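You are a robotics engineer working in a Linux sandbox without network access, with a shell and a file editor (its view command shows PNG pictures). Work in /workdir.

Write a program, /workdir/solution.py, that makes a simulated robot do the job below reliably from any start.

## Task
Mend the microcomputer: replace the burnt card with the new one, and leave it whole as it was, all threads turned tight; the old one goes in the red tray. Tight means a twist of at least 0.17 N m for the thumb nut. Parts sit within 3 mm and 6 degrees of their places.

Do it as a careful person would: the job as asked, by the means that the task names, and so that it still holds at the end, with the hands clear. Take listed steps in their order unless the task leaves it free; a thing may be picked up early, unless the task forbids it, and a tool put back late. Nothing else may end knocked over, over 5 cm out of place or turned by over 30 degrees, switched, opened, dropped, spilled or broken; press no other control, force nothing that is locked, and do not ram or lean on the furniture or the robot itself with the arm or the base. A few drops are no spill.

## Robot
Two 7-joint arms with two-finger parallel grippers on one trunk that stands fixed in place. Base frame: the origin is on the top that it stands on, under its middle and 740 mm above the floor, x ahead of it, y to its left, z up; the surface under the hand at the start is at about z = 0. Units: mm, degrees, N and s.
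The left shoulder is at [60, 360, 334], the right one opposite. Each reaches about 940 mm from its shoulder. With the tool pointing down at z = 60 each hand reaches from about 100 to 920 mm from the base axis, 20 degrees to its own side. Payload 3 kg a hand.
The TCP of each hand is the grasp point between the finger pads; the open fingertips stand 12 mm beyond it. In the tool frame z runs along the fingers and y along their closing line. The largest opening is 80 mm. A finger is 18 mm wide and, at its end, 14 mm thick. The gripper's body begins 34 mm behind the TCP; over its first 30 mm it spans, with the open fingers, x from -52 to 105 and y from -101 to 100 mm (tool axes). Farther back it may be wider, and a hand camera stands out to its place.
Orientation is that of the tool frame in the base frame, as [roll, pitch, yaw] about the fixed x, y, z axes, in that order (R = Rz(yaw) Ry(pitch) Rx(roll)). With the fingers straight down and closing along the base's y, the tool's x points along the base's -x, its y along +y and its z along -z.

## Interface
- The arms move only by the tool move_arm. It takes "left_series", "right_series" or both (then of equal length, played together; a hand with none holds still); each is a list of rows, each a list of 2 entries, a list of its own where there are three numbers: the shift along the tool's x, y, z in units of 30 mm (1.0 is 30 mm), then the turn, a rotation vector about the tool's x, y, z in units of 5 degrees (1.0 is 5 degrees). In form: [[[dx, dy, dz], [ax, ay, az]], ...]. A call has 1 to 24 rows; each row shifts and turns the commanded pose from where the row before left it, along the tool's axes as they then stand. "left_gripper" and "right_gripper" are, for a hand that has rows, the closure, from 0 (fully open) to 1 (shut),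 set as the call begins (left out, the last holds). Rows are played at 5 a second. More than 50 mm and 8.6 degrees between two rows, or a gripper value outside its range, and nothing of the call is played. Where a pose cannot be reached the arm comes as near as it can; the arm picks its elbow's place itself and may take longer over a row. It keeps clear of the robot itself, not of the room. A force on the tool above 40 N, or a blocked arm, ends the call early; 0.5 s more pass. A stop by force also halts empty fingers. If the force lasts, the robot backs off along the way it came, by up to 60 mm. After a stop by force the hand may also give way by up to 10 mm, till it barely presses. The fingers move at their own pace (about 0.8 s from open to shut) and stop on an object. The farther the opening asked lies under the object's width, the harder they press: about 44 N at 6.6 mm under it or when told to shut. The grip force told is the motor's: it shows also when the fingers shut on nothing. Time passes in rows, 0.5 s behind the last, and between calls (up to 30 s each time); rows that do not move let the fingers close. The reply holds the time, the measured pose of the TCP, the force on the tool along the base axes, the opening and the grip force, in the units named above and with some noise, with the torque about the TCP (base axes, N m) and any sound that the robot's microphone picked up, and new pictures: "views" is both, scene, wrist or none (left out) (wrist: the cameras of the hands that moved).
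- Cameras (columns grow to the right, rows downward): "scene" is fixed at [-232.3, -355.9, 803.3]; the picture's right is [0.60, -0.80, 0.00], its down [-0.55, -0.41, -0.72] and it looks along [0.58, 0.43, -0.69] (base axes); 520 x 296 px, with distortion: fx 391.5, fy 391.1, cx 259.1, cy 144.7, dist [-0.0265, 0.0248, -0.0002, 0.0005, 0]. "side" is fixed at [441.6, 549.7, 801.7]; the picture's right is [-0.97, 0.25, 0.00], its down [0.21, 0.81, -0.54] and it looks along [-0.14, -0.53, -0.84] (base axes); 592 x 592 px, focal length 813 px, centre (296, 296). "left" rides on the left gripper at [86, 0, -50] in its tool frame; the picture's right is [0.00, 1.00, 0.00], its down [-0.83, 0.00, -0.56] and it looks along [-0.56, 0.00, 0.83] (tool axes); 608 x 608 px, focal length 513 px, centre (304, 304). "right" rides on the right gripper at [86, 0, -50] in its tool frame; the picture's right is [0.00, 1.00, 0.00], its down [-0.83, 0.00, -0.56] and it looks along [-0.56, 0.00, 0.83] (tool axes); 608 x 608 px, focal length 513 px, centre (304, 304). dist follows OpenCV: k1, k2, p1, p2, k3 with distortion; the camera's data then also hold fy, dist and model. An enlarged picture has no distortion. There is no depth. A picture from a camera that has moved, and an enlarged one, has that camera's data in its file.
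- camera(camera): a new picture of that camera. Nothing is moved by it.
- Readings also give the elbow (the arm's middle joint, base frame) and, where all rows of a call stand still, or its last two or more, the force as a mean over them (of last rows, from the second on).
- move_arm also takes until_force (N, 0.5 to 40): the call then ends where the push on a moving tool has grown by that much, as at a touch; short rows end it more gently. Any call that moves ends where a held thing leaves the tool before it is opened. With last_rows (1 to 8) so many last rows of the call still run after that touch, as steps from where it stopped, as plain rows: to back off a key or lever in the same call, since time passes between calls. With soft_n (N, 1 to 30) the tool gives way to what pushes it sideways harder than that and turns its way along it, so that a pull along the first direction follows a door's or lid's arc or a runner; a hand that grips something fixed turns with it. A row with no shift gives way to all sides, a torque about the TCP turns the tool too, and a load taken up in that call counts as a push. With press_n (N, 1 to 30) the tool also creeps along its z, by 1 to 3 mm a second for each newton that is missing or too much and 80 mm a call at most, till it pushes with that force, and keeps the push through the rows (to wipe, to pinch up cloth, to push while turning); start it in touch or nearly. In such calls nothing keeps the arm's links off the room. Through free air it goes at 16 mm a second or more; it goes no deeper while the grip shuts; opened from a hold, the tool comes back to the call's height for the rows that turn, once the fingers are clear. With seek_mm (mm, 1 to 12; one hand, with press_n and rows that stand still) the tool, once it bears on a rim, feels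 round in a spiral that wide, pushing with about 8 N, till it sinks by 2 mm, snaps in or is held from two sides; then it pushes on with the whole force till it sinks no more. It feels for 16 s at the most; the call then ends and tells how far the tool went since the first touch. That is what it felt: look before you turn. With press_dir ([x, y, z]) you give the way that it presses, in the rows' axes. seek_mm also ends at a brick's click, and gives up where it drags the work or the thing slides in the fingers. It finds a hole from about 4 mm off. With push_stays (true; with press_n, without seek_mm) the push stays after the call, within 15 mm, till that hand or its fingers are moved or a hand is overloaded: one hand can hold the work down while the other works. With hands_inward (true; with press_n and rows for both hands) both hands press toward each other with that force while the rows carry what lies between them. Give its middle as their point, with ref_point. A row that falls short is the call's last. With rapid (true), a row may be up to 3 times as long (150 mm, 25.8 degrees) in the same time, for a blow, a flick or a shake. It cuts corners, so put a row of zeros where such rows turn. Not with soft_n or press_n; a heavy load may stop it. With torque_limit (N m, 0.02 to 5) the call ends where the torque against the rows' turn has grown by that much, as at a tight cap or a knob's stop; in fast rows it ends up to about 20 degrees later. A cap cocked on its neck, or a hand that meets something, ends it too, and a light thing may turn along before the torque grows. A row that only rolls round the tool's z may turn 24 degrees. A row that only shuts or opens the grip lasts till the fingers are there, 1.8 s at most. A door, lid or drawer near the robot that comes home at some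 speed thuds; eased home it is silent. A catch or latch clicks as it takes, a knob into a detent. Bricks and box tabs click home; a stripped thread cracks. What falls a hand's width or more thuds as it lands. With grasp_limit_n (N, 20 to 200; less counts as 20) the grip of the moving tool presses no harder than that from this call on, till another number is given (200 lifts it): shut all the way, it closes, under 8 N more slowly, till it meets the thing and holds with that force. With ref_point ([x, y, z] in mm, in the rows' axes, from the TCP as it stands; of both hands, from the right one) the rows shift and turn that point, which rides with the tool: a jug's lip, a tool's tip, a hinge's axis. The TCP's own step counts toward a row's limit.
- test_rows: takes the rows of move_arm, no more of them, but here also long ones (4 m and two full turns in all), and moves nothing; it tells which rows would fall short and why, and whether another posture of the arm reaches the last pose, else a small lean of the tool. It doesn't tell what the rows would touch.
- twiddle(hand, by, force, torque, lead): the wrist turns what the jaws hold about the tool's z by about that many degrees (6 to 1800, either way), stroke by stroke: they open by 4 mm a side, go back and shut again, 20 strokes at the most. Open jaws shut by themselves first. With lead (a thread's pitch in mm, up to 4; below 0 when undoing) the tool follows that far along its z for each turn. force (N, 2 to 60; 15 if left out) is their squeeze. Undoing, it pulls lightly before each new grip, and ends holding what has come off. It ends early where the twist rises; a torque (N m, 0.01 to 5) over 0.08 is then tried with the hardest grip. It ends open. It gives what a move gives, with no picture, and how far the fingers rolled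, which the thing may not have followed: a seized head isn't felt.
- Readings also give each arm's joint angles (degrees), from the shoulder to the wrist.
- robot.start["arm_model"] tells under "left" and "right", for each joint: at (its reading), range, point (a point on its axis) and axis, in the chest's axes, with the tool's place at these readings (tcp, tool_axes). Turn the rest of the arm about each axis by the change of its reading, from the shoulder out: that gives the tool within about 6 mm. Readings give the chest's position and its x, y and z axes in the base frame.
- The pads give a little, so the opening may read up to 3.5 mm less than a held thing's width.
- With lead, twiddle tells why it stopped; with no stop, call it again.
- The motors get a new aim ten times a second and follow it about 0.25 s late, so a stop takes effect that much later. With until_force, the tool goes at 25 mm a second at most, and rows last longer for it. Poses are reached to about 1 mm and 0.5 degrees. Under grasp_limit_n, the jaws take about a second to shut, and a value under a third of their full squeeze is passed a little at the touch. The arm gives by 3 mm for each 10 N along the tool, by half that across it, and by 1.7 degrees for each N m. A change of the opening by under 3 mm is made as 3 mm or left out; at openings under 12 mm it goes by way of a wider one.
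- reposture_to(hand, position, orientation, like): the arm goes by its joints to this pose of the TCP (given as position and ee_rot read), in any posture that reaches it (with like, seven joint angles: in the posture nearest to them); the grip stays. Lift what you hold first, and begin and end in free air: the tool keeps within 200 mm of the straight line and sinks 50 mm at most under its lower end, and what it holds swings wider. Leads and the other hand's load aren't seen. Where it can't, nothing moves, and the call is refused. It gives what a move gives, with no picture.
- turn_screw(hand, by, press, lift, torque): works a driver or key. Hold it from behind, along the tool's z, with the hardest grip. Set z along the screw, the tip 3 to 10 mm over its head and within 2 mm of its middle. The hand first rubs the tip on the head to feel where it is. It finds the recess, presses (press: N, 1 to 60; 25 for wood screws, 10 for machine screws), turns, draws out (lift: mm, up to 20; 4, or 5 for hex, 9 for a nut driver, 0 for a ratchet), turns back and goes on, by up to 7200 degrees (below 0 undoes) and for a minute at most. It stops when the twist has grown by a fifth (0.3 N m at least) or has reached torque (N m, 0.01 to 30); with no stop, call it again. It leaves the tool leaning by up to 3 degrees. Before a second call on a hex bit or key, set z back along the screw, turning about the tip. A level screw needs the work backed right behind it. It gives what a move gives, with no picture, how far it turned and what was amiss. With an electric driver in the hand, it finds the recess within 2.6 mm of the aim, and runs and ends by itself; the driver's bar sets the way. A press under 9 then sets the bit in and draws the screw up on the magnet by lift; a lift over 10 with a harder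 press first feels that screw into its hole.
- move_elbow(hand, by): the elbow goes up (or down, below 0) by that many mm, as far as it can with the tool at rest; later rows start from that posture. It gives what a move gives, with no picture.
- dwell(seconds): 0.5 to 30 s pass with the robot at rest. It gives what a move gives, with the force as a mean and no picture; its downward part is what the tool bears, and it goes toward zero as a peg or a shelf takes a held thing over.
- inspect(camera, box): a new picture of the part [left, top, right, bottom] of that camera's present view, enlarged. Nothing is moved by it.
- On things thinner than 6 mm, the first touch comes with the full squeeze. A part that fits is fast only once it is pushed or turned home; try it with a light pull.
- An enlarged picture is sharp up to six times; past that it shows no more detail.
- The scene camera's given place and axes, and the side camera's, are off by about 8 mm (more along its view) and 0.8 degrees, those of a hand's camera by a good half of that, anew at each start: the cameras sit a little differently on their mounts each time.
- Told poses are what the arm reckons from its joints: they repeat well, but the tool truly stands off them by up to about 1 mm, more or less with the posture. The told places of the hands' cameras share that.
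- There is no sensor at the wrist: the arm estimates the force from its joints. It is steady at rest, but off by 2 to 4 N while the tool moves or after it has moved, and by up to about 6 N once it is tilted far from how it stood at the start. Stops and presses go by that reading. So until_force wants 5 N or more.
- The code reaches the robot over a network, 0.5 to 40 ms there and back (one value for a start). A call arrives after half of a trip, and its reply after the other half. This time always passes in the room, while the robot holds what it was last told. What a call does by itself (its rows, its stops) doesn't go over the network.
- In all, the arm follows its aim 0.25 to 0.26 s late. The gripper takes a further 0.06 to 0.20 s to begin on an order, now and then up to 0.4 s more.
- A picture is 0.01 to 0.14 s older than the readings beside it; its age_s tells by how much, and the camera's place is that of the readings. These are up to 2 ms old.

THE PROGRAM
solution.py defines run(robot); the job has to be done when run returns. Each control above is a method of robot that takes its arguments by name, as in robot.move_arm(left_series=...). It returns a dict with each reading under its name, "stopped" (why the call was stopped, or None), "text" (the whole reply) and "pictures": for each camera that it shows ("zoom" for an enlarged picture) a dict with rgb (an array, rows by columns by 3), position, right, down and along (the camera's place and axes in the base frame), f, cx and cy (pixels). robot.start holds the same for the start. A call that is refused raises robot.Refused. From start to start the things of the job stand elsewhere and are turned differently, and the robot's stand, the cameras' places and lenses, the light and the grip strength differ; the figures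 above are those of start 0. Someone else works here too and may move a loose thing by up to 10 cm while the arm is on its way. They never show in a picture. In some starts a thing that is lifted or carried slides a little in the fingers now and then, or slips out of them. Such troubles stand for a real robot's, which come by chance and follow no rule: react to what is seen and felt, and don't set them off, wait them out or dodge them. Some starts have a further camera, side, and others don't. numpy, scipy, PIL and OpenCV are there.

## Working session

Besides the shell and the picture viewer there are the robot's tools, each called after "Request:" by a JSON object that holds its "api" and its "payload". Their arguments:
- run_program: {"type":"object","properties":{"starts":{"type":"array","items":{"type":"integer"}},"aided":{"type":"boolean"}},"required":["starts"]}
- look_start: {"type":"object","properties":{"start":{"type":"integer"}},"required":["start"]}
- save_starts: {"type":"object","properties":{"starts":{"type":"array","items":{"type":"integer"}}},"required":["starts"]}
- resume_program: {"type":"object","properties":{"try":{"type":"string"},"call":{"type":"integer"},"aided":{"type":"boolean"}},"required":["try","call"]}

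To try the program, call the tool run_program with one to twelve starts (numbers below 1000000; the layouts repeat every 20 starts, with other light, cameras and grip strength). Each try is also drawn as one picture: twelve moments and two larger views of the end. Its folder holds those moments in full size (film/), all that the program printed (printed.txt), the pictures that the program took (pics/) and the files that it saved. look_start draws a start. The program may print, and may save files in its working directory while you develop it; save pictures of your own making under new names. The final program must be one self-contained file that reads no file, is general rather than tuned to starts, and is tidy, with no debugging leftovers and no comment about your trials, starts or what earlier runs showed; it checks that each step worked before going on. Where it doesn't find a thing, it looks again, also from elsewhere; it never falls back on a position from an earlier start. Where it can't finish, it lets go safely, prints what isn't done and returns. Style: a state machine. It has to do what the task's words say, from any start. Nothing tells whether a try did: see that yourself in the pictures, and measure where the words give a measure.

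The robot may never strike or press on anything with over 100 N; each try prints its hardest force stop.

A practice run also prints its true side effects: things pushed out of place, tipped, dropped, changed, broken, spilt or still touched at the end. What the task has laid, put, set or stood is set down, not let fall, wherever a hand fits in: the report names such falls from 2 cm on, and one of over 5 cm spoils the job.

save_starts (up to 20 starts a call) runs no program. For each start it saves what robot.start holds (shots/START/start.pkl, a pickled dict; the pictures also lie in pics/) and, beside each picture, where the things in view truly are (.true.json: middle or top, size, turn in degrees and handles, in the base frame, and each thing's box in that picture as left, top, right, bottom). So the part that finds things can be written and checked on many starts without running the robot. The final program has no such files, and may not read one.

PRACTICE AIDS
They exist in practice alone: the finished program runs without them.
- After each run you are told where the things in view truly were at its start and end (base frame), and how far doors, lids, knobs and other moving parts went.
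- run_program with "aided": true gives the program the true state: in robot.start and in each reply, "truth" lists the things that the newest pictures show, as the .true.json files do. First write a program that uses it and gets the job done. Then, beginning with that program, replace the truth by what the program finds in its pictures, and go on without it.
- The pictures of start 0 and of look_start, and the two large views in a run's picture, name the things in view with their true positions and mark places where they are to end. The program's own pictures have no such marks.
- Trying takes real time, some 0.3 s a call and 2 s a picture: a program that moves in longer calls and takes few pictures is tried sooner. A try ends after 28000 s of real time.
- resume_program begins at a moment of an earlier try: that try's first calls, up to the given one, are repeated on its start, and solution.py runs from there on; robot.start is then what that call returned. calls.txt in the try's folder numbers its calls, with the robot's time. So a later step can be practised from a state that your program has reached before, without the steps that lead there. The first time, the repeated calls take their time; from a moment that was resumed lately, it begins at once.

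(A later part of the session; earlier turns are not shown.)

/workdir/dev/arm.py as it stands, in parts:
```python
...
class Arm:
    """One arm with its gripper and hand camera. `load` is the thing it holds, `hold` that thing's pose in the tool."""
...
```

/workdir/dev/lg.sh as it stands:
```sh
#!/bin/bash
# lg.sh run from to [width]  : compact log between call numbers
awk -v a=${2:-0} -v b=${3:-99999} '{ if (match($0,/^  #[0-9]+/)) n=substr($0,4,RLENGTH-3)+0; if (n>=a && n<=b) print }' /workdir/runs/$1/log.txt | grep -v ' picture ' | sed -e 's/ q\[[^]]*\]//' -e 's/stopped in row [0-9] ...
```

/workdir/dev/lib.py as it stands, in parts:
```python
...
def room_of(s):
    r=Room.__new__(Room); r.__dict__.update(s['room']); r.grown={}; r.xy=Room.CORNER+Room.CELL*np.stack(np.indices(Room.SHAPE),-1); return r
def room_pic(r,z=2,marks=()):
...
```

Request:
{"api": "run_program", "payload": {"starts": [42,45,47], "aided": true}}

```text
start 42: the program ran to its end; ended at 677 s after 380 calls; force stops 0; side effects: none; picture: runs/015_start42/film.png
truly, at the start (base frame, mm): cage lid middle [280.0, 90.0, 115.0], turned -90.0 degrees; processor card middle [280.0, 132.0, 66.0], turned -90.0 degrees; new card middle [241.0, 236.0, 41.0], turned -92.0 degrees; program card middle [280.0, 76.0, 66.0], turned -90.0 degrees; serial card middle [280.0, 48.0, 66.0], turned -90.0 degrees; thumb nut middle [280.0, 162.0, 114.0], turned -90.0 degrees; thumb nut middle [280.0, 18.0, 114.0], turned -90.0 degrees; burnt card middle [280.0, 104.0, 66.0], turned -90.0 degrees; red tray top [213.0, -75.0, 4.0], turned 79.0 degrees; leaflet middle [616.0, 37.0, 133.0], turned -100.0 degrees; leaflet middle [640.0, -420.0, 133.0], turned -90.0 degrees; card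 stand middle [241.0, 237.0, 22.0], turned -92.0 degrees; white rig board middle [423.0, -260.0, 11.0], turned -88.0 degrees
truly, at the end (base frame, mm): cage lid middle [436.0, 211.0, 13.0], turned -90.0 degrees; processor card middle [279.0, 133.0, 66.0], turned -91.0 degrees; new card middle [241.0, 236.0, 41.0], turned -92.0 degrees; program card middle [278.0, 77.0, 66.0], turned -91.0 degrees; serial card middle [278.0, 49.0, 66.0], turned -91.0 degrees; thumb nut middle [340.0, 244.0, 9.0], turned -90.0 degrees; thumb nut middle [372.0, -44.0, 9.0], turned -90.0 degrees; burnt card middle [29.0, 121.0, 3.0], turned -166.0 degrees; red tray top [213.0, -75.0, 4.0], turned 79.0 degrees; black cartridge middle [270.0, -876.0, 9.0], turned -84.0 degrees; teal t-shirt middle [305.0, 790.0, 24.0], its own corners (two of the hem, then the upper outer ends) [[320.0, 781.0, 28.0], [113.0, 824.0, 2.0], [235.0, 893.0, 1.0], [315.0, 888.0, 69.0]], the middle of its top edge [237.0, 943.0, 24.0], 21% lying open; pink chip case middle [267.0, -954.0, 10.0], turned -95.0 degrees; white kit box left front ear middle [61.0, -1032.0, 2.0], turned to -0.0 degrees (shut 90.0, open 0.0); white kit box left side middle [159.0, -1032.0, 2.0], turned to 0.0 degrees (shut 90.0, open 0.0)
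truly, parts that move: white kit box left front ear turns from 90 (shut) to 0 (open) degrees: -0 at the start, -0 to -0 on the way, -0 at the end; white kit box left side turns from 90 (shut) to 0 (open) degrees: 0 at the start, 0 to 0 on the way, 0 at the end
put the new card in its slot: the right hand did not get where it was sent
put the new card in its slot: the right hand did not get where it was sent
put the new card in its slot: the right hand did not get where it was sent
put the new card in its slot: the right hand did not get where it was sent
put the new card in its slot: the new card slipped out of the fingers
put the new card in its slot: the right hand did not get where it was sent
put the new card in its slot: the right hand did not get where it was sent
put the new card in its slot: the new card cannot be found
put the new card in its slot: the new card cannot be found
Not done: put the new card in its slot; press the new card home; put the lid on; set the right nut on its stud; tighten the right nut; set the left nut on its stud; tighten the left nut; take the hands away

start 45: the program ran to its end; ended at 490 s after 294 calls; force stops 0; side effects: none; picture: runs/015_start45/film.png
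truly, at the start (base frame, mm): cage lid middle [230.0, -10.0, 115.0], turned -90.0 degrees; processor card middle [230.0, 32.0, 66.0], turned -90.0 degrees; new card middle [195.0, 158.0, 41.0], turned -74.0 degrees; program card middle [230.0, -24.0, 66.0], turned -90.0 degrees; serial card middle [230.0, -52.0, 66.0], turned -90.0 degrees; thumb nut middle [230.0, 62.0, 114.0], turned -90.0 degrees; thumb nut middle [230.0, -82.0, 114.0], turned -90.0 degrees; burnt card middle [230.0, 4.0, 66.0], turned -90.0 degrees; red tray top [259.0, -207.0, 4.0], turned 124.0 degrees; leaflet middle [544.0, 1.0, 133.0], turned -86.0 degrees; white rig board middle [373.0, -360.0, 11.0], turned -88.0 degrees; leaflet middle [590.0, -520.0, 133.0], turned -90.0 degrees; red rig board middle [283.0, -360.0, 11.0], turned -93.0 degrees; red tray middle [259.0, -207.0, 13.0], turned -56.0 degrees; rig base middle [305.0, -520.0, 48.0], turned -90.0 degrees; nylon spacer middle [211.0, -307.0, 8.0], turned -90.0 degrees
truly, at the end (base frame, mm): cage lid middle [388.0, 324.0, 13.0], turned -120.0 degrees; processor card middle [230.0, 32.0, 66.0], turned -90.0 degrees; new card middle [340.0, 162.0, 3.0], turned -95.0 degrees; program card middle [231.0, -24.0, 66.0], turned -90.0 degrees; serial card middle [231.0, -52.0, 66.0], turned -90.0 degrees; thumb nut middle [307.0, 131.0, 9.0], turned -121.0 degrees; thumb nut middle [372.0, -109.0, 9.0], turned -74.0 degrees; burnt card middle [255.0, -218.0, 7.0], turned -115.0 degrees; red tray top [259.0, -207.0, 4.0], turned 124.0 degrees; card stand middle [195.0, 158.0, 22.0], turned -74.0 degrees; card cage middle [230.0, -10.0, 58.0], turned -90.0 degrees; leaflet middle [544.0, 1.0, 133.0], turned -86.0 degrees; red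 tray middle [259.0, -207.0, 13.0], turned -56.0 degrees; black cartridge middle [220.0, -976.0, 9.0], turned -84.0 degrees
put the new card in its slot: the new card slipped out of the fingers
put the new card in its slot: the left hand did not get where it was sent
put the new card in its slot: the left hand did not get where it was sent
put the new card in its slot: the left hand did not get where it was sent
put the new card in its slot: the left hand did not get where it was sent
put the new card in its slot: the left hand did not get where it was sent
put the new card in its slot: the left hand did not get where it was sent
put the new card in its slot: the left hand did not get where it was sent
put the new card in its slot: the left hand did not get where it was sent
Not done: put the new card in its slot; press the new card home; put the lid on; set the right nut on its stud; tighten the right nut; set the left nut on its stud; tighten the left nut; take the hands away

start 47: the program ran to its end; ended at 481 s after 285 calls; force stops 1, the hardest at 41 N; side effects: cage base was pushed out of place; picture: runs/015_start47/film.png
truly, at the start (base frame, mm): cage lid middle [280.0, 90.0, 115.0], turned -90.0 degrees; processor card middle [280.0, 132.0, 66.0], turned -90.0 degrees; new card middle [156.0, 141.0, 41.0], turned -102.0 degrees; program card middle [280.0, 76.0, 66.0], turned -90.0 degrees; serial card middle [280.0, 48.0, 66.0], turned -90.0 degrees; thumb nut middle [280.0, 162.0, 114.0], turned -90.0 degrees; thumb nut middle [280.0, 18.0, 114.0], turned -90.0 degrees; burnt card middle [280.0, 104.0, 66.0], turned -90.0 degrees; red tray top [249.0, -94.0, 4.0], turned 98.0 degrees; leaflet middle [637.0, 73.0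, 133.0], turned -92.0 degrees; white rig board middle [423.0, -260.0, 11.0], turned -88.0 degrees; red rig board middle [333.0, -260.0, 11.0], turned -93.0 degrees; red tray middle [249.0, -94.0, 13.0], turned -82.0 degrees; nylon spacer middle [261.0, -207.0, 8.0], turned -90.0 degrees; leaflet middle [640.0, -420.0, 133.0], turned -90.0 degrees; card cage middle [280.0, 90.0, 58.0], turned -90.0 degrees
truly, at the end (base frame, mm): cage lid middle [398.0, 256.0, 13.0], turned -74.0 degrees; processor card middle [461.0, 270.0, 77.0], turned -93.0 degrees; new card middle [459.0, 242.0, 77.0], turned -93.0 degrees; program card middle [458.0, 214.0, 77.0], turned -93.0 degrees; serial card middle [456.0, 186.0, 77.0], turned -93.0 degrees; thumb nut middle [340.0, 244.0, 9.0], turned -45.0 degrees; thumb nut middle [451.0, -137.0, 9.0], turned -91.0 degrees; burnt card middle [239.0, -128.0, 7.0], turned -57.0 degrees; red tray top [229.0, -115.0, 4.0], turned 101.0 degrees; black cartridge middle [270.0, -876.0, 9.0], turned -84.0 degrees; teal t-shirt middle [305.0, 790.0, 24.0], its own corners (two of the hem, then the upper outer ends) [[320.0, 781.0, 28.0], [113.0, 824.0, 2.0], [235.0, 893.0, 1.0], [315.0, 888.0, 69.0]], the middle of its top edge [237.0, 943.0, 24.0], 21% lying open; pink chip case middle [267.0, -954.0, 10.0], turned -95.0 degrees; white kit box left front ear middle [61.0, -1032.0, 2.0], turned to -0.0 degrees (shut 90.0, open 0.0); white kit box left side middle [159.0, -1032.0, 2.0], turned to 0.0 degrees (shut 90.0, open 0.0)
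truly, parts that move: white kit box left front ear turns from 90 (shut) to 0 (open) degrees: -0 at the start, -0 to -0 on the way, -0 at the end; white kit box left side turns from 90 (shut) to 0 (open) degrees: 0 at the start, 0 to 0 on the way, 0 at the end
put the new card in its slot: the new card does not go into its slot
press the new card home: the right hand did not get where it was sent
press the new card home: the cage has moved
put the new card in its slot: the new card is not where it was
put the new card in its slot: the new card is not where it was
put the new card in its slot: something was in the way of the right hand
put the new card in its slot: something was in the way of the new card
put the new card in its slot: something was in the way of the right hand
put the new card in its slot: something was in the way of the right hand
put the new card in its slot: something was in the way of the new card
Not done: put the new card in its slot; press the new card home; put the lid on; set the right nut on its stud; tighten the right nut; set the left nut on its stud; tighten the left nut; take the hands away
```

```bash
cd /workdir/dev; for s in 42 45 47; do echo == $s; grep -E "STATE|TROUBLE" ../runs/015_start$s/log.txt | cut -c1-110 | awk '/pull the burnt/{f=1} f' | head -12; done; sed -i 's/| cut -c1/| grep -v -E "refit|TRUE (cage|lid|.* nut)|in hand" | cut -c1/' lg.sh; cp lg.sh lq.sh; sed -i 's/| grep -v -E "refit|TRUE (cage|lid|.\* nut)|in hand" //' lg.sh; cat lg.sh | tail -1 | tail -c 100
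```

```text
== 42
STATE pull the burnt card call 165
STATE lay the burnt card in the tray call 179
STATE lay the burnt card in the tray call 186
STATE put the new card in its slot call 191
TROUBLE put the new card in its slot the right hand did not get where it was sent
STATE put the new card in its slot call 201
TROUBLE put the new card in its slot the right hand did not get where it was sent
STATE put the new card in its slot call 206
TROUBLE put the new card in its slot the right hand did not get where it was sent
STATE put the new card in its slot call 211
TROUBLE put the new card in its slot the right hand did not get where it was sent
STATE put the new card in its slot call 216
== 45
STATE pull the burnt card call 163
STATE lay the burnt card in the tray call 177
STATE lay the burnt card in the tray call 185
STATE put the new card in its slot call 190
TROUBLE put the new card in its slot the new card slipped out of the fingers
STATE put the new card in its slot call 212
TROUBLE put the new card in its slot the left hand did not get where it was sent
STATE put the new card in its slot call 266
TROUBLE put the new card in its slot the left hand did not get where it was sent
STATE put the new card in its slot call 269
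TROUBLE put the new card in its slot the left hand did not get where it was sent
STATE put the new card in its slot call 272
== 47
STATE pull the burnt card call 166
STATE lay the burnt card in the tray call 180
STATE lay the burnt card in the tray call 187
STATE put the new card in its slot call 192
TROUBLE put the new card in its slot the new card does not go into its slot
STATE put the new card in its slot call 219
STATE press the new card home call 227
TROUBLE press the new card home the right hand did not get where it was sent
STATE press the new card home call 232
TROUBLE press the new card home the cage has moved
STATE press the new card home call 240
STATE put the new card in its slot call 240
/stops so far: [0-9]*, the hardest at [0-9]* N//' -e 's/^ *//' -e 's/\.00\b//g' | cut -c1-${4:-150}
```

```bash
cd /workdir/dev; ./lq.sh 015_start47 192 240 170
```

```text
examine burnt card [234.85 -92.04  42.19] 1.4 [241.99 -79.81 9.60 | -85.34 0.17 29.89]
TRUE burnt card [ 259.4 -110.1    6.8] err [ 0.4  0.9 -0.2] yaw 29.9/-60.0 tilt 85.3/86
STATE put the new card in its slot call 192
#193 t322.5 L travel<withdraw<use p[278.6 90.4 361.1] y-91.0 F[-0.3, -0.1, -1.3] T-0.09 w80.0 
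#194 t325.0 L swing<stand_by<withdraw p[439.5 359.8 399.8] y0.0 F[-0.3, -0.7, -0.8] T-0.03 w80.0 
#195 t328.3 L swing<stand_by<withdraw p[100.9 838.2 399.8] y84.8 F[-0.4, -0.6, -1.0] T0.09 w80.0 
#196 t331.5 R swing<use<insert p[440.1 -360.0 400.0] y0.2 F[-0.8, -0.8, 1.4] T-0.08 w35.6 
#197 t334.0 R swing<use<insert p[278.3 91.7 359.7] y89.5 F[-1.8, 0.8, 0.9] T-0.18 w35.6 
#198 t335.7 R travel<views_of<examine p[154.2 138.6 215.8] y119.9 F[-1.6, -0.4, 1.3] T-0.18 w80.0 
#200 t338.4 R travel<views_of<examine p[151.0 139.8 215.8] y39.9 F[-1.8, 0.8, 1.9] T-0.14 w80.0 
examine new card [152.58 142.24  65.78] 1.3 [157.25 141.70 75.93 | 1.12 0.02 -12.28]
TRUE new card [157.3 141.7  40.9] err [ 1.3  0.7 -0.1] yaw -12.3/-102.0 tilt 0.0/1
grip right 2.3 [156.87 139.94 78.47 | -180 10 -102.28]
#202 t342.7 R travel<take<fetch p[155.6 132.5 149.8] y78.1 F[-0.7, -0.5, 0.5] T-0.18 w52.0 
#203 t343.6 R go<travel<take p[154.3 132.7 123.5] y77.5 F[-0.8, -0.7, 0.0] T-0.04 w52.0 
TRUE new card [157.6 141.9  40.2] err [ 1.6  0.9 -0.8] yaw -12.0/-102.0 tilt 0.0/1
#205 t344.7 R go<grasp<take p[156.4 134.0 111.4] y77.9 F[-0.6, -0.2, 0.9] T-0.13 w52.0 
#206 t346.4 R feel<grasp<take p[156.4 139.2 84.5] y77.9 F[-2.0, 0.4, 1.2] T-0.15 w52.0 
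#207 t347.9 R feel<grasp<take p[157.0 140.4 77.7] y78.0 F[-1.8, 0.0, 0.7] T-0.04 w52.0 
#208 t349.5 R shut<grasp<take p[157.3 140.1 77.6] y78.4 F[-1.9, -0.6, 1.4] T-0.17 w35.0 
#209 t353.7 R feel<lift<take p[156.6 139.8 122.7] y78.3 F[-1.2, -0.8, 0.2] T-0.02 w35.0 
hold [-1.12 -0.46 2.06 | 170.75 -0.30 -89.59] lean -9.2 share 0.88
TRUE new card [157.4 141.5  85.9] err [ 1.4  1.5 -0.1] yaw -12.0/-102.0 tilt 0.7/1
#211 t354.5 R go<rise<travel p[156.7 139.7 130.3] y78.3 F[-1.5, -0.3, -0.1] T-0.17 w35.0 
#212 t356.4 R travel<insert p[278.5 103.2 192.6] y89.5 F[-2.3, 0.2, -0.3] T-0.08 w35.0 
#214 t359.0 R go<descend<insert p[279.2 103.0 151.8] y89.5 F[-2.3, 1.4, 1.0] T-0.12 w35.0 
hold [-1.36 -0.55 2.31 | 170.60 -0.27 -89.62] lean -9.4 share 0.79
TRUE new card [279.7 104.7 114.7] err [ 0.7  0.7 -0.3] yaw -0.9/-91.0 tilt 0.2/0
#217 t360.8 R go<insert p[280.3 104.0 146.5] y89.8 F[-0.2, 1.2, 0.4] T-0.07 w35.0 
#218 t365.2 R feel<insert p[279.6 104.1 111.9] y89.8 F[-1.6, 0.9, -0.4] T-0.31 w35.0 TOUCH
TROUBLE put the new card in its slot the new card does not go into its slot
#219 t367.6 R feel<back_off p[279.9 104.0 156.8] y89.8 F[-1.0, 1.4, 0.6] T-0.17 w35.0 
STATE put the new card in its slot call 219
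#220 t368.5 R go<rise<travel p[279.7 103.8 189.0] y89.8 F[-0.5, 0.1, 1.1] T-0.06 w35.0 
#221 t369.4 R travel<insert p[280.4 103.7 192.9] y89.7 F[-2.2, -0.3, 0.4] T-0.1 w35.0 
#223 t371.9 R go<descend<insert p[279.1 104.0 153.0] y89.7 F[-2.6, 0.9, 0.6] T-0.18 w35.0 
hold [-0.35 -0.46 5.98 | 170.18 -0.19 -89.61] lean -9.8 share 0.77
TRUE new card [279.6 105.2 112.2] err [ 0.6  1.2 -0.8] yaw -0.6/-90.0 tilt 0.2/0
#226 t373.5 R go<insert p[279.4 104.0 149.5] y89.2 F[-2.8, 0.8, 0.9] T-0.17 w35.0 
#227 t379.1 R feel<insert p[279.8 104.4 107.5] y89.8 F[0.3, 1.6, 2.3] T-0.07 w35.0 TOUCH
STATE press the new card home call 227
#228 t381.7 R seat p[279.5 104.4 106.3] y89.5 F[-5.4, -7.3, 28.1] T-0.22 w35.0 heard: snap
#229 t383.2 R feel<seat p[279.5 104.0 106.2] y89.5 F[-0.1, -0.6, 6.6] T-0.1 w35.0 
TROUBLE press the new card home the right hand did not get where it was sent
#230 t384.4 R feel<back_off p[278.5 104.1 106.0] y89.6 F[-3.0, 2.2, -2.3] T-0.16 w35.0 TOUCH
#231 t387.1 R go<rise<back_off p[280.1 106.6 320.9] y89.5 F[-2.2, -0.4, -15.2] T-0.21 w35.0 
#232 t388.9 R swing<back_off p[280.3 91.7 359.6] y89.2 F[-1.7, 0.7, -15.3] T-0.13 w35.0 
STATE press the new card home call 232
#233 t391.5 R seat p[280.1 91.4 299.6] y89.2 F[-1.8, 0.6, -15.6] T-0.16 w35.0 
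#234 t393.0 R feel<seat p[279.8 90.9 308.5] y89.2 F[-0.4, 1.3, -15.9] T-0.12 w35.0 
TRUE new card [280.   85.3 268. ] err [ 1.  -9.7  0. ] yaw -1.2/-91.0 tilt 9.8/9
#235 t394.1 R open<release<seat p[279.8 91.0 308.9] y89.2 F[-1.5, -0.5, 1.6] T-0.09 w52.0 heard: thud
#236 t395.4 R go<release<seat p[279.7 90.7 353.6] y89.2 F[-1.1, -0.5, -0.2] T-0.21 w52.0 
#237 t397.2 R travel<see_cage<seat p[280.0 91.4 319.3] y89.2 F[-1.2, 1.2, 1.1] T-0.19 w52.0 
#238 t399.3 R go<travel<see_cage p[279.9 91.9 164.7] y89.6 F[-1.1, 1.0, 1.5] T-0.12 w52.0 
TROUBLE press the new card home the cage has moved
#240 t402.1 R feel<back_off p[280.0 91.8 209.7] y89.7 F[-2.2, 1.2, 1.2] T-0.19 w52.0 
STATE press the new card home call 240
STATE put the new card in its slot call 240
grip right 1.1 [280.30 92.56 304.85 | 179.81 -14.81 -91.14]
```

```bash
cd /workdir/dev; ./lg.sh 015_start42 191 206 250; grep -E "^  #(19[1-9]|20[0-2]) t" ../runs/015_start42/log.txt | grep -o "q\[.*\]" | tr '\n' ' '
```

```text
refit burnt card [208.49 -52.75 9.04 | -85.81 -0.08 9.82] share 0.88 [0.91]
refit burnt card [208.49 -52.75 9.04 | -85.81 -0.09 9.82] share 0.88 [0.91]
refit burnt card [201.96 -52.33 14.14 | -90.80 -41.54 28.25] share 0.40 [0.84]
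refit burnt card [201.24 -52.44 13.86 | -90.92 -36.91 32.10] share 0.39 [0.83]
refit burnt card [186.30 -64 5.81 | 94.95 25.86 -138.06] share 0.39 [0.8]
refit burnt card [186.69 -64.84 6.87 | 91.58 26.36 -138.37] share 0.36 [0.77]
refit burnt card [219.05 -126.35 -7.74 | -107.30 -2.61 -171.75] share 0.53 [0.71]
refit burnt card [220.17 -124.59 -5.72 | -112.15 -2.58 -170.79] share 0.41 [0.69]
refit burnt card [195.98 -112.50 2.90 | -112.30 -19.25 135.44] share 0.30 [0.59]
refit burnt card [195.68 -112.36 2.64 | -110.13 -19.85 133.28] share 0.31 [0.59]
examine burnt card [198.78 -65.52  42.78] 1.37 [208.49 -52.75 9.04 | -85.81 -0.08 9.82]
TRUE burnt card [214.4 -87.1   6.5] err [-0.6  0.9 -0.5] yaw 9.8/-81.0 tilt 85.8/86
STATE put the new card in its slot call 191
#192 t312.0 L travel<withdraw<use p[277.1 91.3 360.9] y-90.1 F[-0.2, 1.5, -0.5] T-0.36 w80.0 
#193 t316.8 L swing<stand_by<withdraw p[440.1 359.8 400.0] y-0.2 F[0.1, 0.4, 0.4] T-0.33 w80.0 
#194 t320.1 L swing<stand_by<withdraw p[101.4 838.3 400.1] y85.0 F[-0.5, 0.5, -0.4] T-0.14 w80.0 
#195 t323.3 R swing<use<insert p[440.1 -360.0 399.9] y0.1 F[-1.5, -0.2, 1.4] T0.01 w35.6 
#196 t325.9 R swing<use<insert p[278.0 91.6 359.9] y89.7 F[0.6, -1.6, 0.2] T0.0 w35.6 
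#197 t327.7 R travel<views_of<examine p[239.2 234.0 215.2] y120.0 F[1.1, -0.9, 0.3] T-0.04 w80.0 
#199 t330.0 R travel<views_of<examine p[241.6 237.0 214.1] y184.7 F[1.3, -1.3, 0.9] T0.03 w80.0 right hand out of reach, approached as far as the arm can: row 9 (row 9: the arm would meet the other arm; short by 0.0 mm and 7.0 degrees)
TROUBLE put the new card in its slot the right hand did not get where it was sent
#200 t333.8 R feel<back_off p[241.2 237.3 227.6] y184.8 F[-0.6, -0.8, 0.0] T0.02 w80.0 right hand out of reach, approached as far as the arm can: row 4 (row 4: the arm would meet the other arm; short by 4.0 mm and 0.0 degrees)
#201 t334.5 R go<rise<back_off p[241.3 237.3 227.6] y184.7 F[-0.6, -0.8, -0.1] T0.0 w80.0 right hand out of reach, approached as far as the arm can: row 1 (row 1: the arm would meet the other arm; short by 31.0 mm and 0.0 degrees)
STATE put the new card in its slot call 201
#202 t336.7 R travel<views_of<examine p[240.0 234.6 214.5] y119.8 F[1.7, 1.8, 0.2] T-0.07 w80.0 
#204 t338.8 R travel<views_of<examine p[236.9 235.1 214.1] y65.8 F[1.3, 0.3, 0.1] T0.02 w80.0 right hand out of reach, approached as far as the arm can: row 8 (row 8: the arm would meet the other arm; short by 0.0 mm and 8.0 degrees)
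TROUBLE put the new card in its slot the right hand did not get where it was sent
#205 t339.8 R feel<back_off p[237.0 235.0 215.3] y65.9 F[1.3, 0.2, -0.3] T0.0 w80.0 right hand out of reach, approached as far as the arm can: row 2 (row 2: the arm would meet the other arm; short by 5.0 mm and 0.0 degrees)
#206 t340.5 R go<rise<back_off p[237.0 235.0 215.3] y65.9 F[1.3, 0.1, -0.3] T0.0 w80.0 right hand out of reach, approached as far as the arm can: row 1 (row 1: the arm would meet the other arm; short by 35.0 mm and 0.0 degrees)
STATE put the new card in its slot call 206
q[-88, 46, 146, 148, -25, 74, -16] q[0, -32, 0, 140, 0, 72, 0] q[-85, -14, 0, 124, 0, 69, 0] q[0, -32, 0, 139, 0, 72, 0] q[60, -9, 3, 124, 0, 64, -25] q[66, 19, 6, 110, -2, 50, -45] q[57, 21, 17, 108, -8, 51, -106] q[10, 84, 98, 102, -82, 97, -71] q[10, 84, 98, 102, -82, 97, -71] q[8, 79, 93, 104, -78, 90, -6] 
```

```bash
cd /workdir/dev; ./lq.sh 015_start45 204 272 210 | sed -e 's/ T-\?[0-9.]* / /' -e 's/hand out of reach, approached as far as the arm can//'; grep -h -i -A3 "test_rows" ../runs/*/printed.txt ../runs/*/log.txt | head -8 | cut -c1-400
```

```text
#204 t340.2 R feel<grasp<take p[194.5 159.0 83.3] y106.4 F[0.2, 0.8, 2.3] w51.5 
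#205 t341.6 R feel<grasp<take p[194.7 158.6 76.8] y106.4 F[-0.3, -0.2, 1.6] w51.5 
#206 t343.0 R shut<grasp<take p[194.8 158.5 76.8] y106.4 F[0.1, -0.1, 1.6] w35.0 
#207 t343.9 R feel<lift<take p[194.3 160.9 77.7] y106.3 F[1.3, -1.3, 0.9] w35.0 
#208 t348.1 R feel<lift<take p[194.2 161.0 122.5] y106.3 F[1.0, 0.4, -0.1] w35.0 
hold [0.64 -0.04 1.97 | -172.65 0.04 -90.13] lean 7.3 share 0.94
TRUE new card [195.  158.6  85.7] err [ 0.  -0.4 -1.3] yaw 16.5/-74.0 tilt 2.6/3
#210 t348.9 R go<rise<travel p[194.4 161.2 130.2] y106.3 F[0.1, 0.5, 0.1] w35.0 
#211 t350.6 R travel<insert p[219.0 55.8 203.8] y95.3 F[0.5, 0.6, 1.6] w0.0 heard: thud | the held thing left the tool; the commanded pose is now the measured one
TROUBLE put the new card in its slot the new card slipped out of the fingers
#212 t352.9 R feel<back_off p[219.2 56.0 249.3] y95.3 F[0.8, -0.4, -0.3] w0.0 
STATE put the new card in its slot call 212
#213 t353.9 R travel<views_of<examine p[219.9 51.3 266.6] y99.9 F[-0.1, -0.5, 0.8] w80.0 
#215 t356.5 R travel<views_of<examine p[222.2 54.9 267.2] y180.3 F[0.9, -1.2, 0.3] w80.0 
examine new card [219.12  54.81 117.  ] 1.11 [228.59 145.04 18.70 | -74.62 1.14 6.93]
TRUE new card [232.5 111.5   9.4] err [ 0.5  0.5 -1.6] yaw 6.9/-74.0 tilt 74.6/75
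grip left 136.5 [229.08 142.63 28.65 | -178.85 -5.37 96.82]
#217 t361.5 R travel<withdraw<use p[231.4 -10.9 359.1] y89.8 F[0.8, -0.1, -0.5] w80.0 
#218 t363.9 R swing<stand_by<withdraw p[440.1 -360.1 399.9] y-0.2 F[0.7, 0.0, -0.5] w80.0 
#219 t367.0 R swing<stand_by<withdraw p[101.3 -838.0 399.9] y-84.9 F[1.9, -0.8, 1.6] w80.0 
#220 t370.2 L swing<use<take p[440.2 358.9 399.5] y0.1 F[0.0, -0.5, -0.8] w80.0 
#221 t373.5 L swing<use<take p[231.8 -10.4 360.3] y-90.0 F[0.1, -0.1, -0.8] w80.0 
#222 t376.1 L travel<take<fetch p[229.4 139.0 148.9] y-83.1 F[1.5, -0.5, -1.7] w52.0 
#223 t377.4 L go<travel<take p[230.7 138.7 73.9] y-82.7 F[-0.3, -1.0, -0.5] w52.0 
TRUE new card [232.4 111.3  10.3] err [ 0.4  0.3 -0.7] yaw 7.1/-74.0 tilt 75.6/75
#225 t378.4 L go<grasp<take p[231.0 140.2 64.2] y-82.7 F[0.6, -1.0, -0.3] w52.0 
#226 t380.3 L feel<grasp<take p[229.6 142.1 34.9] y-83.3 F[0.6, 0.2, -0.1] w52.0 
#227 t381.6 L feel<grasp<take p[228.8 143.0 28.5] y-82.8 F[0.1, 0.1, -1.3] w52.0 
#228 t382.7 L shut<grasp<take p[229.6 142.5 28.4] y-82.7 F[0.3, -0.6, -0.6] w35.0 
#229 t387.1 L feel<lift<take p[229.5 142.6 75.0] y-82.7 F[1.7, -0.4, -1.7] w35.0 
hold [-5.75 -0.48 16.36 | 91.71 0.66 89.27] lean 88.3 share 0.94
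TRUE new card [233.7 103.6  54.5] err [ 0.7 -7.4 -2.5] yaw 7.9/-74.0 tilt 83.8/76
spot [500 340 0 | 0 0 -45]
#231 t389.5 L go<rise<travel p[227.9 142.0 155.4] y-82.7 F[1.2, 0.5, -0.6] w35.0 
#232 t393.5 L travel<touch_bench<put_down p[500.5 340.4 52.1] y-45.1 F[1.1, -0.7, -1.1] w35.0 
#233 t395.1 L feel<lower<touch_bench p[500.2 339.9 30.7] y-45.1 F[0.4, -1.0, -0.3] w35.0 
#234 t398.8 L feel<lower<touch_bench p[500.8 339.7 15.4] y-44.6 F[1.0, -0.1, 0.4] w35.0 TOUCH
TRUE new card [530.2 310.7  -0.5] err [ 5.2 -5.3 -3.5] yaw 46.2/-41.0 tilt 90.4/86
#235 t399.9 L open<release<put_down p[500.9 339.6 15.3] y-44.6 F[0.8, -0.7, -1.9] w52.0 
#236 t401.0 L go<release<put_down p[499.6 340.6 60.1] y-44.6 F[0.9, 0.3, -1.2] w52.0 
#237 t402.4 L go<rise<travel p[499.6 340.7 150.3] y-44.6 F[2.5, -0.2, -2.1] w52.0 
#238 t403.6 L travel<views_of<examine p[508.4 331.8 149.8] y-40.2 F[0.6, -0.3, -1.4] w80.0 
#240 t408.1 L travel<views_of<examine p[509.9 326.4 350.3] y80.3 F[-0.4, 0.1, -0.7] w80.0 
#241 t410.6 L go<travel<views_of p[509.4 327.0 152.5] y80.0 F[1.1, 0.0, -1.7] w80.0 
examine new card [510.75 329.36  -0.69] 1.42 [500.98 340.53 4.86 | -86.46 -0.12 45.65]
TRUE new card [526.  316.1   2.7] err [ 1.   0.1 -0.3] yaw 45.6/-44.0 tilt 86.5/86
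grip left 62.8 [502.02 339.49 16.47 | 179.87 21.46 135.60]
#243 t414.5 L go<rise<travel p[508.9 326.8 316.6] y79.6 F[1.5, -0.7, -1.5] w80.0 
#244 t419.5 L travel<take<fetch p[490.0 350.5 150.1] y-44.2 F[1.7, 0.0, -2.1] w52.0 
#245 t421.1 L go<travel<take p[490.3 350.9 58.2] y-44.3 F[0.5, 0.0, -0.5] w52.0 
TRUE new card [525.8 315.6   2.9] err [ 0.8 -0.4 -0.1] yaw 45.7/-44.0 tilt 86.1/86
#247 t421.9 L go<grasp<take p[492.9 348.4 49.8] y-44.3 F[-0.3, 0.7, -1.6] w52.0 
#248 t423.6 L feel<grasp<take p[500.6 339.7 22.4] y-44.2 F[0.9, 0.4, -0.6] w52.0 
#249 t425.0 L feel<grasp<take p[501.8 339.0 16.9] y-44.3 F[-0.2, 1.3, -1.0] w52.0 
#250 t426.4 L shut<grasp<take p[501.8 339.0 16.8] y-44.3 F[-0.1, 1.3, -0.9] w35.0 
#251 t430.5 L feel<lift<take p[502.0 338.6 61.3] y-44.3 F[1.1, 1.6, -2.2] w35.0 
hold [5.34 -0.15 10.32 | 114.81 -0.49 91.20] lean 65.2 share 0.87
TRUE new card [525.4 314.4  47.4] err [-0.6 -0.6 -0.6] yaw 44.4/-44.0 tilt 86.2/86
spot [516 388 0 | 0 0 -135]
#253 t436.2 L travel<touch_bench<pivot p[512.3 377.3 343.3] y-114.6 F[2.4, -0.5, 0.0] w34.8 
#254 t439.1 L travel<touch_bench<pivot p[516.3 388.6 100.8] y-135.0 F[2.0, 1.1, 0.6] w34.8 
#255 t441.4 L feel<lower<touch_bench p[515.5 388.0 80.1] y-134.9 F[2.0, -0.7, -0.6] w34.8 
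#256 t444.3 L feel<lower<touch_bench p[515.8 388.7 69.0] y-134.9 F[1.8, 1.1, 0.0] w34.8 TOUCH
#257 t445.8 L pivot<fetch<insert p[516.6 389.4 70.0] y-135.0 F[2.6, -0.5, 7.4] w35.2 
#258 t447.4 L pivot<fetch<insert p[517.1 390.6 71.2] y-135.3 F[2.3, 0.5, 4.9] w35.2 
#259 t448.9 L pivot<fetch<insert p[518.3 391.6 72.1] y-134.9 F[2.0, 1.7, 9.1] w35.2 
#260 t450.6 L pivot<fetch<insert p[520.4 393.0 72.3] y-135.1 F[1.7, 0.7, 8.3] w35.2 
#261 t452.1 L pivot<fetch<insert p[521.9 393.9 71.9] y-135.1 F[2.2, 2.5, 3.7] w35.2 
#262 t453.5 L pivot<fetch<insert p[522.0 395.6 69.7] y-135.2 F[0.7, 0.6, 4.6] w35.2 left : row 4 (row 4: joint 5, 6 at its end (1 is at the shoulder); sh
#263 t454.7 L shut<pivot<fetch p[521.7 394.9 69.3] y-135.2 F[0.1, -0.2, 2.3] w35.0 
#264 t455.6 L go<pivot<fetch p[521.3 395.2 72.5] y-135.2 F[1.5, -1.0, -2.2] w35.0 left : row 2 (row 2: joint 5, 6 at its end (1 is at the shoulder); shor
TROUBLE put the new card in its slot the left hand did not get where it was sent
#265 t456.7 L feel<back_off p[520.0 395.3 81.1] y-135.2 F[1.2, 0.0, -2.8] w35.0 left : row 3 (row 3: joint 5, 6 at its end (1 is at the shoulder); short 
#266 t457.5 L go<rise<back_off p[517.8 395.3 90.7] y-135.1 F[1.5, -1.1, -1.6] w35.0 left : row 1 (row 1: joint 5, 6 at its end (1 is at the shoulder); sh
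STATE put the new card in its slot call 266
#267 t458.2 L go<rise<travel p[516.7 395.1 98.2] y-135.2 F[0.6, 0.2, -1.3] w35.0 left : row 1 (row 1: joint 5, 6 at its end (1 is at the shoulder); short
TROUBLE put the new card in its slot the left hand did not get where it was sent
#268 t459.4 L feel<back_off p[515.6 395.9 106.4] y-135.1 F[0.9, -0.2, -1.3] w35.0 left : row 3 (row 3: joint 5, 6 at its end (1 is at the shoulder); shor
#269 t460.1 L go<rise<back_off p[514.2 394.9 114.9] y-135.2 F[1.6, 0.5, -1.1] w35.0 left : row 1 (row 1: joint 5, 6 at its end (1 is at the shoulder); sh
STATE put the new card in its slot call 269
#270 t461.8 L travel<insert p[448.8 307.4 144.6] y-125.2 F[0.4, 0.8, -1.6] w35.0 left : row 6 (row 6: joint 5, 6 at its end (1 is at the shoulder); short
TROUBLE put the new card in its slot the left hand did not get where it was sent
#271 t462.8 L feel<back_off p[448.9 307.0 148.2] y-125.3 F[-0.2, 0.5, -1.4] w35.0 left : row 2 (row 2: joint 5, 6 at its end (1 is at the shoulder); short
#272 t463.5 L go<rise<back_off p[448.1 307.9 151.2] y-125.2 F[-0.2, 0.2, -1.5] w35.0 left : row 1 (row 1: joint 5, 6 at its end (1 is at the shoulder); s
STATE put the new card in its slot call 272
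```

```bash
cd /workdir/dev; grep -E "^  #(24[3-9]|25.|26[0-5]) t" ../runs/015_start45/log.txt | grep -o "^  #[0-9]*\|q\[[^]]*\]" | tr '\n' ' '; echo; grep -h -B2 "heard: pop" ../runs/01[45]*/log.txt | grep -o "#.*w[0-9.]* " | cut -c1-120 | head -12; ./py <<'EOF'
a=Arm(FakeRobot,'left'); print(a.limits)
ims=[room_pic(room_of(st(f'015_start{s}')),2) for s in (42,45,47)]
cv2.imwrite('/tmp/m.png',np.vstack([np.hstack(ims[:2]),np.hstack([ims[2],ims[2]*0])]))
EOF
grep -l test_rows /workdir/dev/*.py /workdir/dev/old/*/*.py
```

```text
  #243 q[46, -20, -40, 137, -15, 59, 95]   #244 q[81, -19, -90, 159, -13, 8, -43]   #245 q[128, -25, -138, 156, -10, -8, -48]   #247 q[133, -26, -142, 155, -9, -9, -48]   #248 q[141, -31, -148, 152, -7, -12, -49]   #249 q[142, -33, -149, 151, -7, -12, -50]   #250 q[142, -33, -149, 151, -7, -12, -50]   #251 q[131, -25, -139, 154, -8, -6, -47]   #253 q[135, 34, -128, 148, -25, 40, -92]   #254 q[97, 87, -73, 155, -37, -20, -42]   #255 q[97, 89, -70, 154, -35, -20, -40]   #256 q[96, 90, -69, 153, -34, -20, -40]   #257 q[88, 81, -73, 152, -41, -26, -45]   #258 q[79, 69, -75, 150, -52, -28, -49]   #259 q[68, 51, -72, 145, -70, -22, -48]   #260 q[56, 48, -67, 131, -103, -28, -21]   #261 q[40, 43, -54, 120, -125, -34, -5]   #262 q[17, 37, -27, 110, -154, -34, 18]   #263 q[10, 36, -18, 109, -164, -33, 27]   #264 q[11, 35, -18, 110, -164, -32, 27]   #265 q[11, 34, -19, 111, -164, -33, 27] 
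#197 t310.2 L feel<grasp<pull p[280.4 4.9 102.8] y-89.6 F[1.7, 0.6, 0.8] T0.13 w51.8 
#198 t311.4 L shut<grasp<pull p[280.0 4.9 102.4] y-89.6 F[-0.3, 0.3, 1.5] T0.15 w35.0 
#199 t313.1 L go<pull p[280.4 4.6 114.6] y-89.6 F[-0.5, 0.6, -0.2] T0.01 w35.0 
#178 t309.0 L feel<grasp<pull p[179.9 52.7 103.8] y-89.6 F[-0.4, -0.6, -1.7] T0.1 w51.7 
#179 t310.2 L shut<grasp<pull p[179.4 52.9 103.7] y-89.7 F[-4.3, -1.1, -1.2] T0.01 w35.0 
#180 t311.9 L go<pull p[179.7 52.8 114.7] y-89.7 F[-0.2, -1.4, -3.5] T-0.01 w35.0 
#176 t282.6 L feel<grasp<pull p[280.9 5.2 103.3] y-91.1 F[-1.0, 0.8, 1.0] T0.02 w51.8 
#177 t283.4 L shut<grasp<pull p[280.3 5.0 103.2] y-91.1 F[-3.6, 2.4, 1.7] T-0.15 w35.3 
#178 t285.2 L go<pull p[280.7 4.9 114.7] y-90.8 F[-2.6, -1.2, -1.9] T0.01 w35.3 
#178 t304.3 L feel<grasp<pull p[229.6 102.7 102.3] y-89.7 F[1.9, 1.0, -0.9] T-0.01 w51.8 
#179 t306.0 L shut<grasp<pull p[229.4 102.7 102.4] y-89.7 F[2.0, 0.9, -0.5] T-0.03 w35.1 
#180 t307.7 L go<pull p[229.5 103.1 114.5] y-89.7 F[1.5, 0.2, -0.9] T-0.2 w35.1 
[[-164.  -99. -164.    6. -164.  -33. -209.]
 [ 164.   99.  164.  174.  164.  179.  119.]]
/workdir/dev/e8.py
```

View /tmp/m.png

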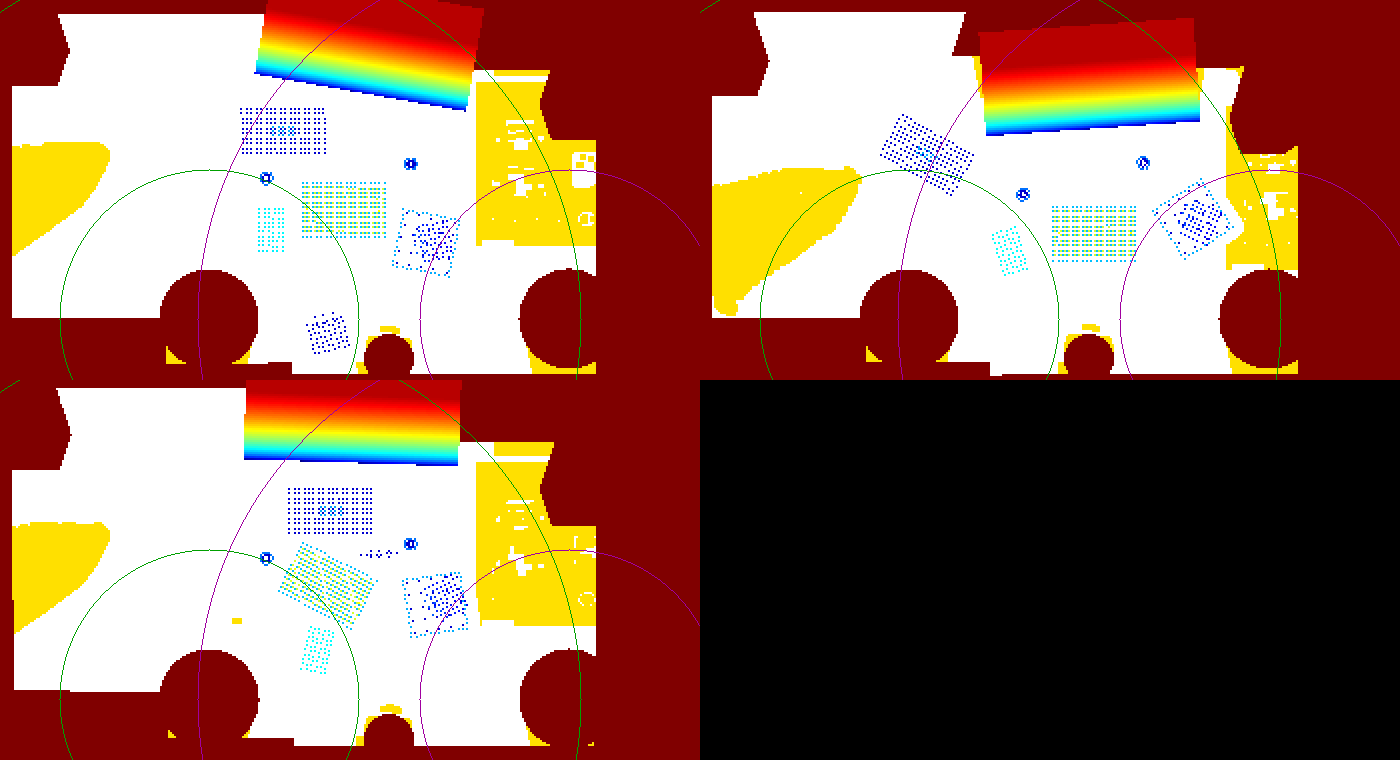

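```bash
cd /workdir/dev; ./lq.sh 015_start42 206 300 190 | grep -E "STATE|TROUBLE|examine |TRUE|grip|hold|spot|reach|left the" | sed -e 's/ F\[.*w[0-9.]* / /' -e 's/hand out of reach, approached as far as the arm can//' | cut -c1-170 | head -50; grep -n test_rows e8.py; grep -h -i "would fall\|test_rows\|fall short" ../runs/00*/*.txt | head -5 | cut -c1-500
```

```text
#206 t340.5 R go<rise<back_off p[237.0 235.0 215.3] y65.9 1: the arm would meet the other a
STATE put the new card in its slot call 206
#207 t342.5 R travel<views_of<examine p[239.7 234.3 214.7] y119.8 
#209 t344.6 R travel<views_of<examine p[237.5 235.4 215.4] y65.8 8: the arm would meet the
TROUBLE put the new card in its slot the right hand did not get where it was sent
#210 t345.3 R feel<back_off p[237.5 235.4 216.1] y65.9 1: the arm would meet the other arm
#211 t346.1 R go<rise<back_off p[237.5 235.4 216.1] y65.9 1: the arm would meet the other 
STATE put the new card in its slot call 211
#212 t348.0 R travel<views_of<examine p[240.2 234.4 214.9] y120.3 
#214 t350.4 R travel<views_of<examine p[240.1 236.5 215.0] y183.3 9: the arm would meet the
TROUBLE put the new card in its slot the right hand did not get where it was sent
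#215 t351.1 R feel<back_off p[240.0 236.5 216.9] y183.2 1: the arm would meet the other ar
#216 t351.8 R go<rise<back_off p[240.0 236.5 216.9] y183.2 1: the arm would meet the other
STATE put the new card in its slot call 216
examine new card [238.1  237.16  64.39] 0 None
#217 t354.0 R travel<views_of<places_to_examine p[271.6 180.0 289.9] y120.1 
#219 t357.0 R travel<views_of<places_to_examine p[288.1 279.4 288.9] y219.3 
examine new card [239.24 236.43  60.94] 0 None
#221 t363.4 R travel<views_of<places_to_examine p[374.5 256.3 290.7] y79.8 
#223 t365.9 R travel<views_of<places_to_examine p[319.6 321.6 290.4] y0.8 
#225 t369.4 R travel<views_of<places_to_examine p[205.7 8.6 289.3] y60.2 
#227 t373.1 R travel<views_of<places_to_examine p[304.6 68.0 288.9] y180.1 
#229 t378.3 R travel<views_of<places_to_examine p[396.8 86.5 290.1] y99.7 
#231 t380.9 R travel<views_of<places_to_examine p[452.3 151.7 290.1] y180.3 
#238 t402.1 L travel<views_of<places_to_examine p[511.5 385.1 288.8] y-40.3 
#240 t404.7 L travel<views_of<places_to_examine p[510.9 299.3 289.9] y40.2 
#242 t407.0 L travel<views_of<places_to_examine p[374.7 534.9 288.3] y-20.2 
#244 t409.7 L travel<views_of<places_to_examine p[406.0 454.5 290.6] y60.1 
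#246 t413.3 L travel<views_of<places_to_examine p[204.8 635.1 290.0] y-60.2 
#248 t415.9 L travel<views_of<places_to_examine p[289.3 620.2 290.3] y-139.9 
examine new card [238.77 275.98  88.4 ] 0 None
examine new card [-112.42  582.14    9.69] 0 None
#250 t421.1 L travel<views_of<places_to_examine p[272.1 -45.7 288.3] y-119.9 
#252 t423.6 L travel<views_of<places_to_examine p[300.8 -125.5 291.2] y-200.1 
examine new card [-190.54 -392.47   17.8 ] 0 None
examine new card [-216.34 -415.98   14.86] 0 None
examine new card [-155.14 -363.62    8.59] 0 None
#254 t428.2 L travel<views_of<examine p[202.9 -59.0 156.4] y-119.6 
#256 t430.7 L travel<views_of<examine p[205.0 -62.8 158.0] y-200.3 
examine new card [201.65 -61.44   7.5 ] 0.82 [219.83 -121.31 -0.14 | -116.69 2.39 -175.92]
#258 t435.9 L travel<views_of<places_to_examine p[449.7 28.6 290.0] y-100.0 
#260 t438.4 L travel<views_of<places_to_examine p[504.6 -37.9 289.8] y-180.0 
examine new card [85.98 79.55 91.43] 0 None
#262 t444.8 L travel<views_of<places_to_examine p[509.7 174.5 289.0] y-39.8 
#264 t447.3 L travel<views_of<places_to_examine p[595.0 189.4 290.3] y-120.1 
#266 t451.8 L travel<views_of<examine p[227.7 -117.0 153.4] y-119.8 
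#268 t454.4 L travel<views_of<examine p[223.3 -115.9 153.7] y-40.0 
examine new card [ 225.6  -118.78    3.84] 1.27 [207.98 -53.20 8.79 | -85.94 -0.04 9.82]
TRUE new card [213.9 -87.6   6.3] err [ -27.1 -323.6  -34.7] yaw 9.8/-92.0 tilt 85.9/1
grip right 78.5 [207.75 -51.92 20.10 | -179.96 -15.94 -80.19]
106:        note(self.robot.test_rows(left_series=L.rows_to(raised(goal, 100), 1000))['text'])
```

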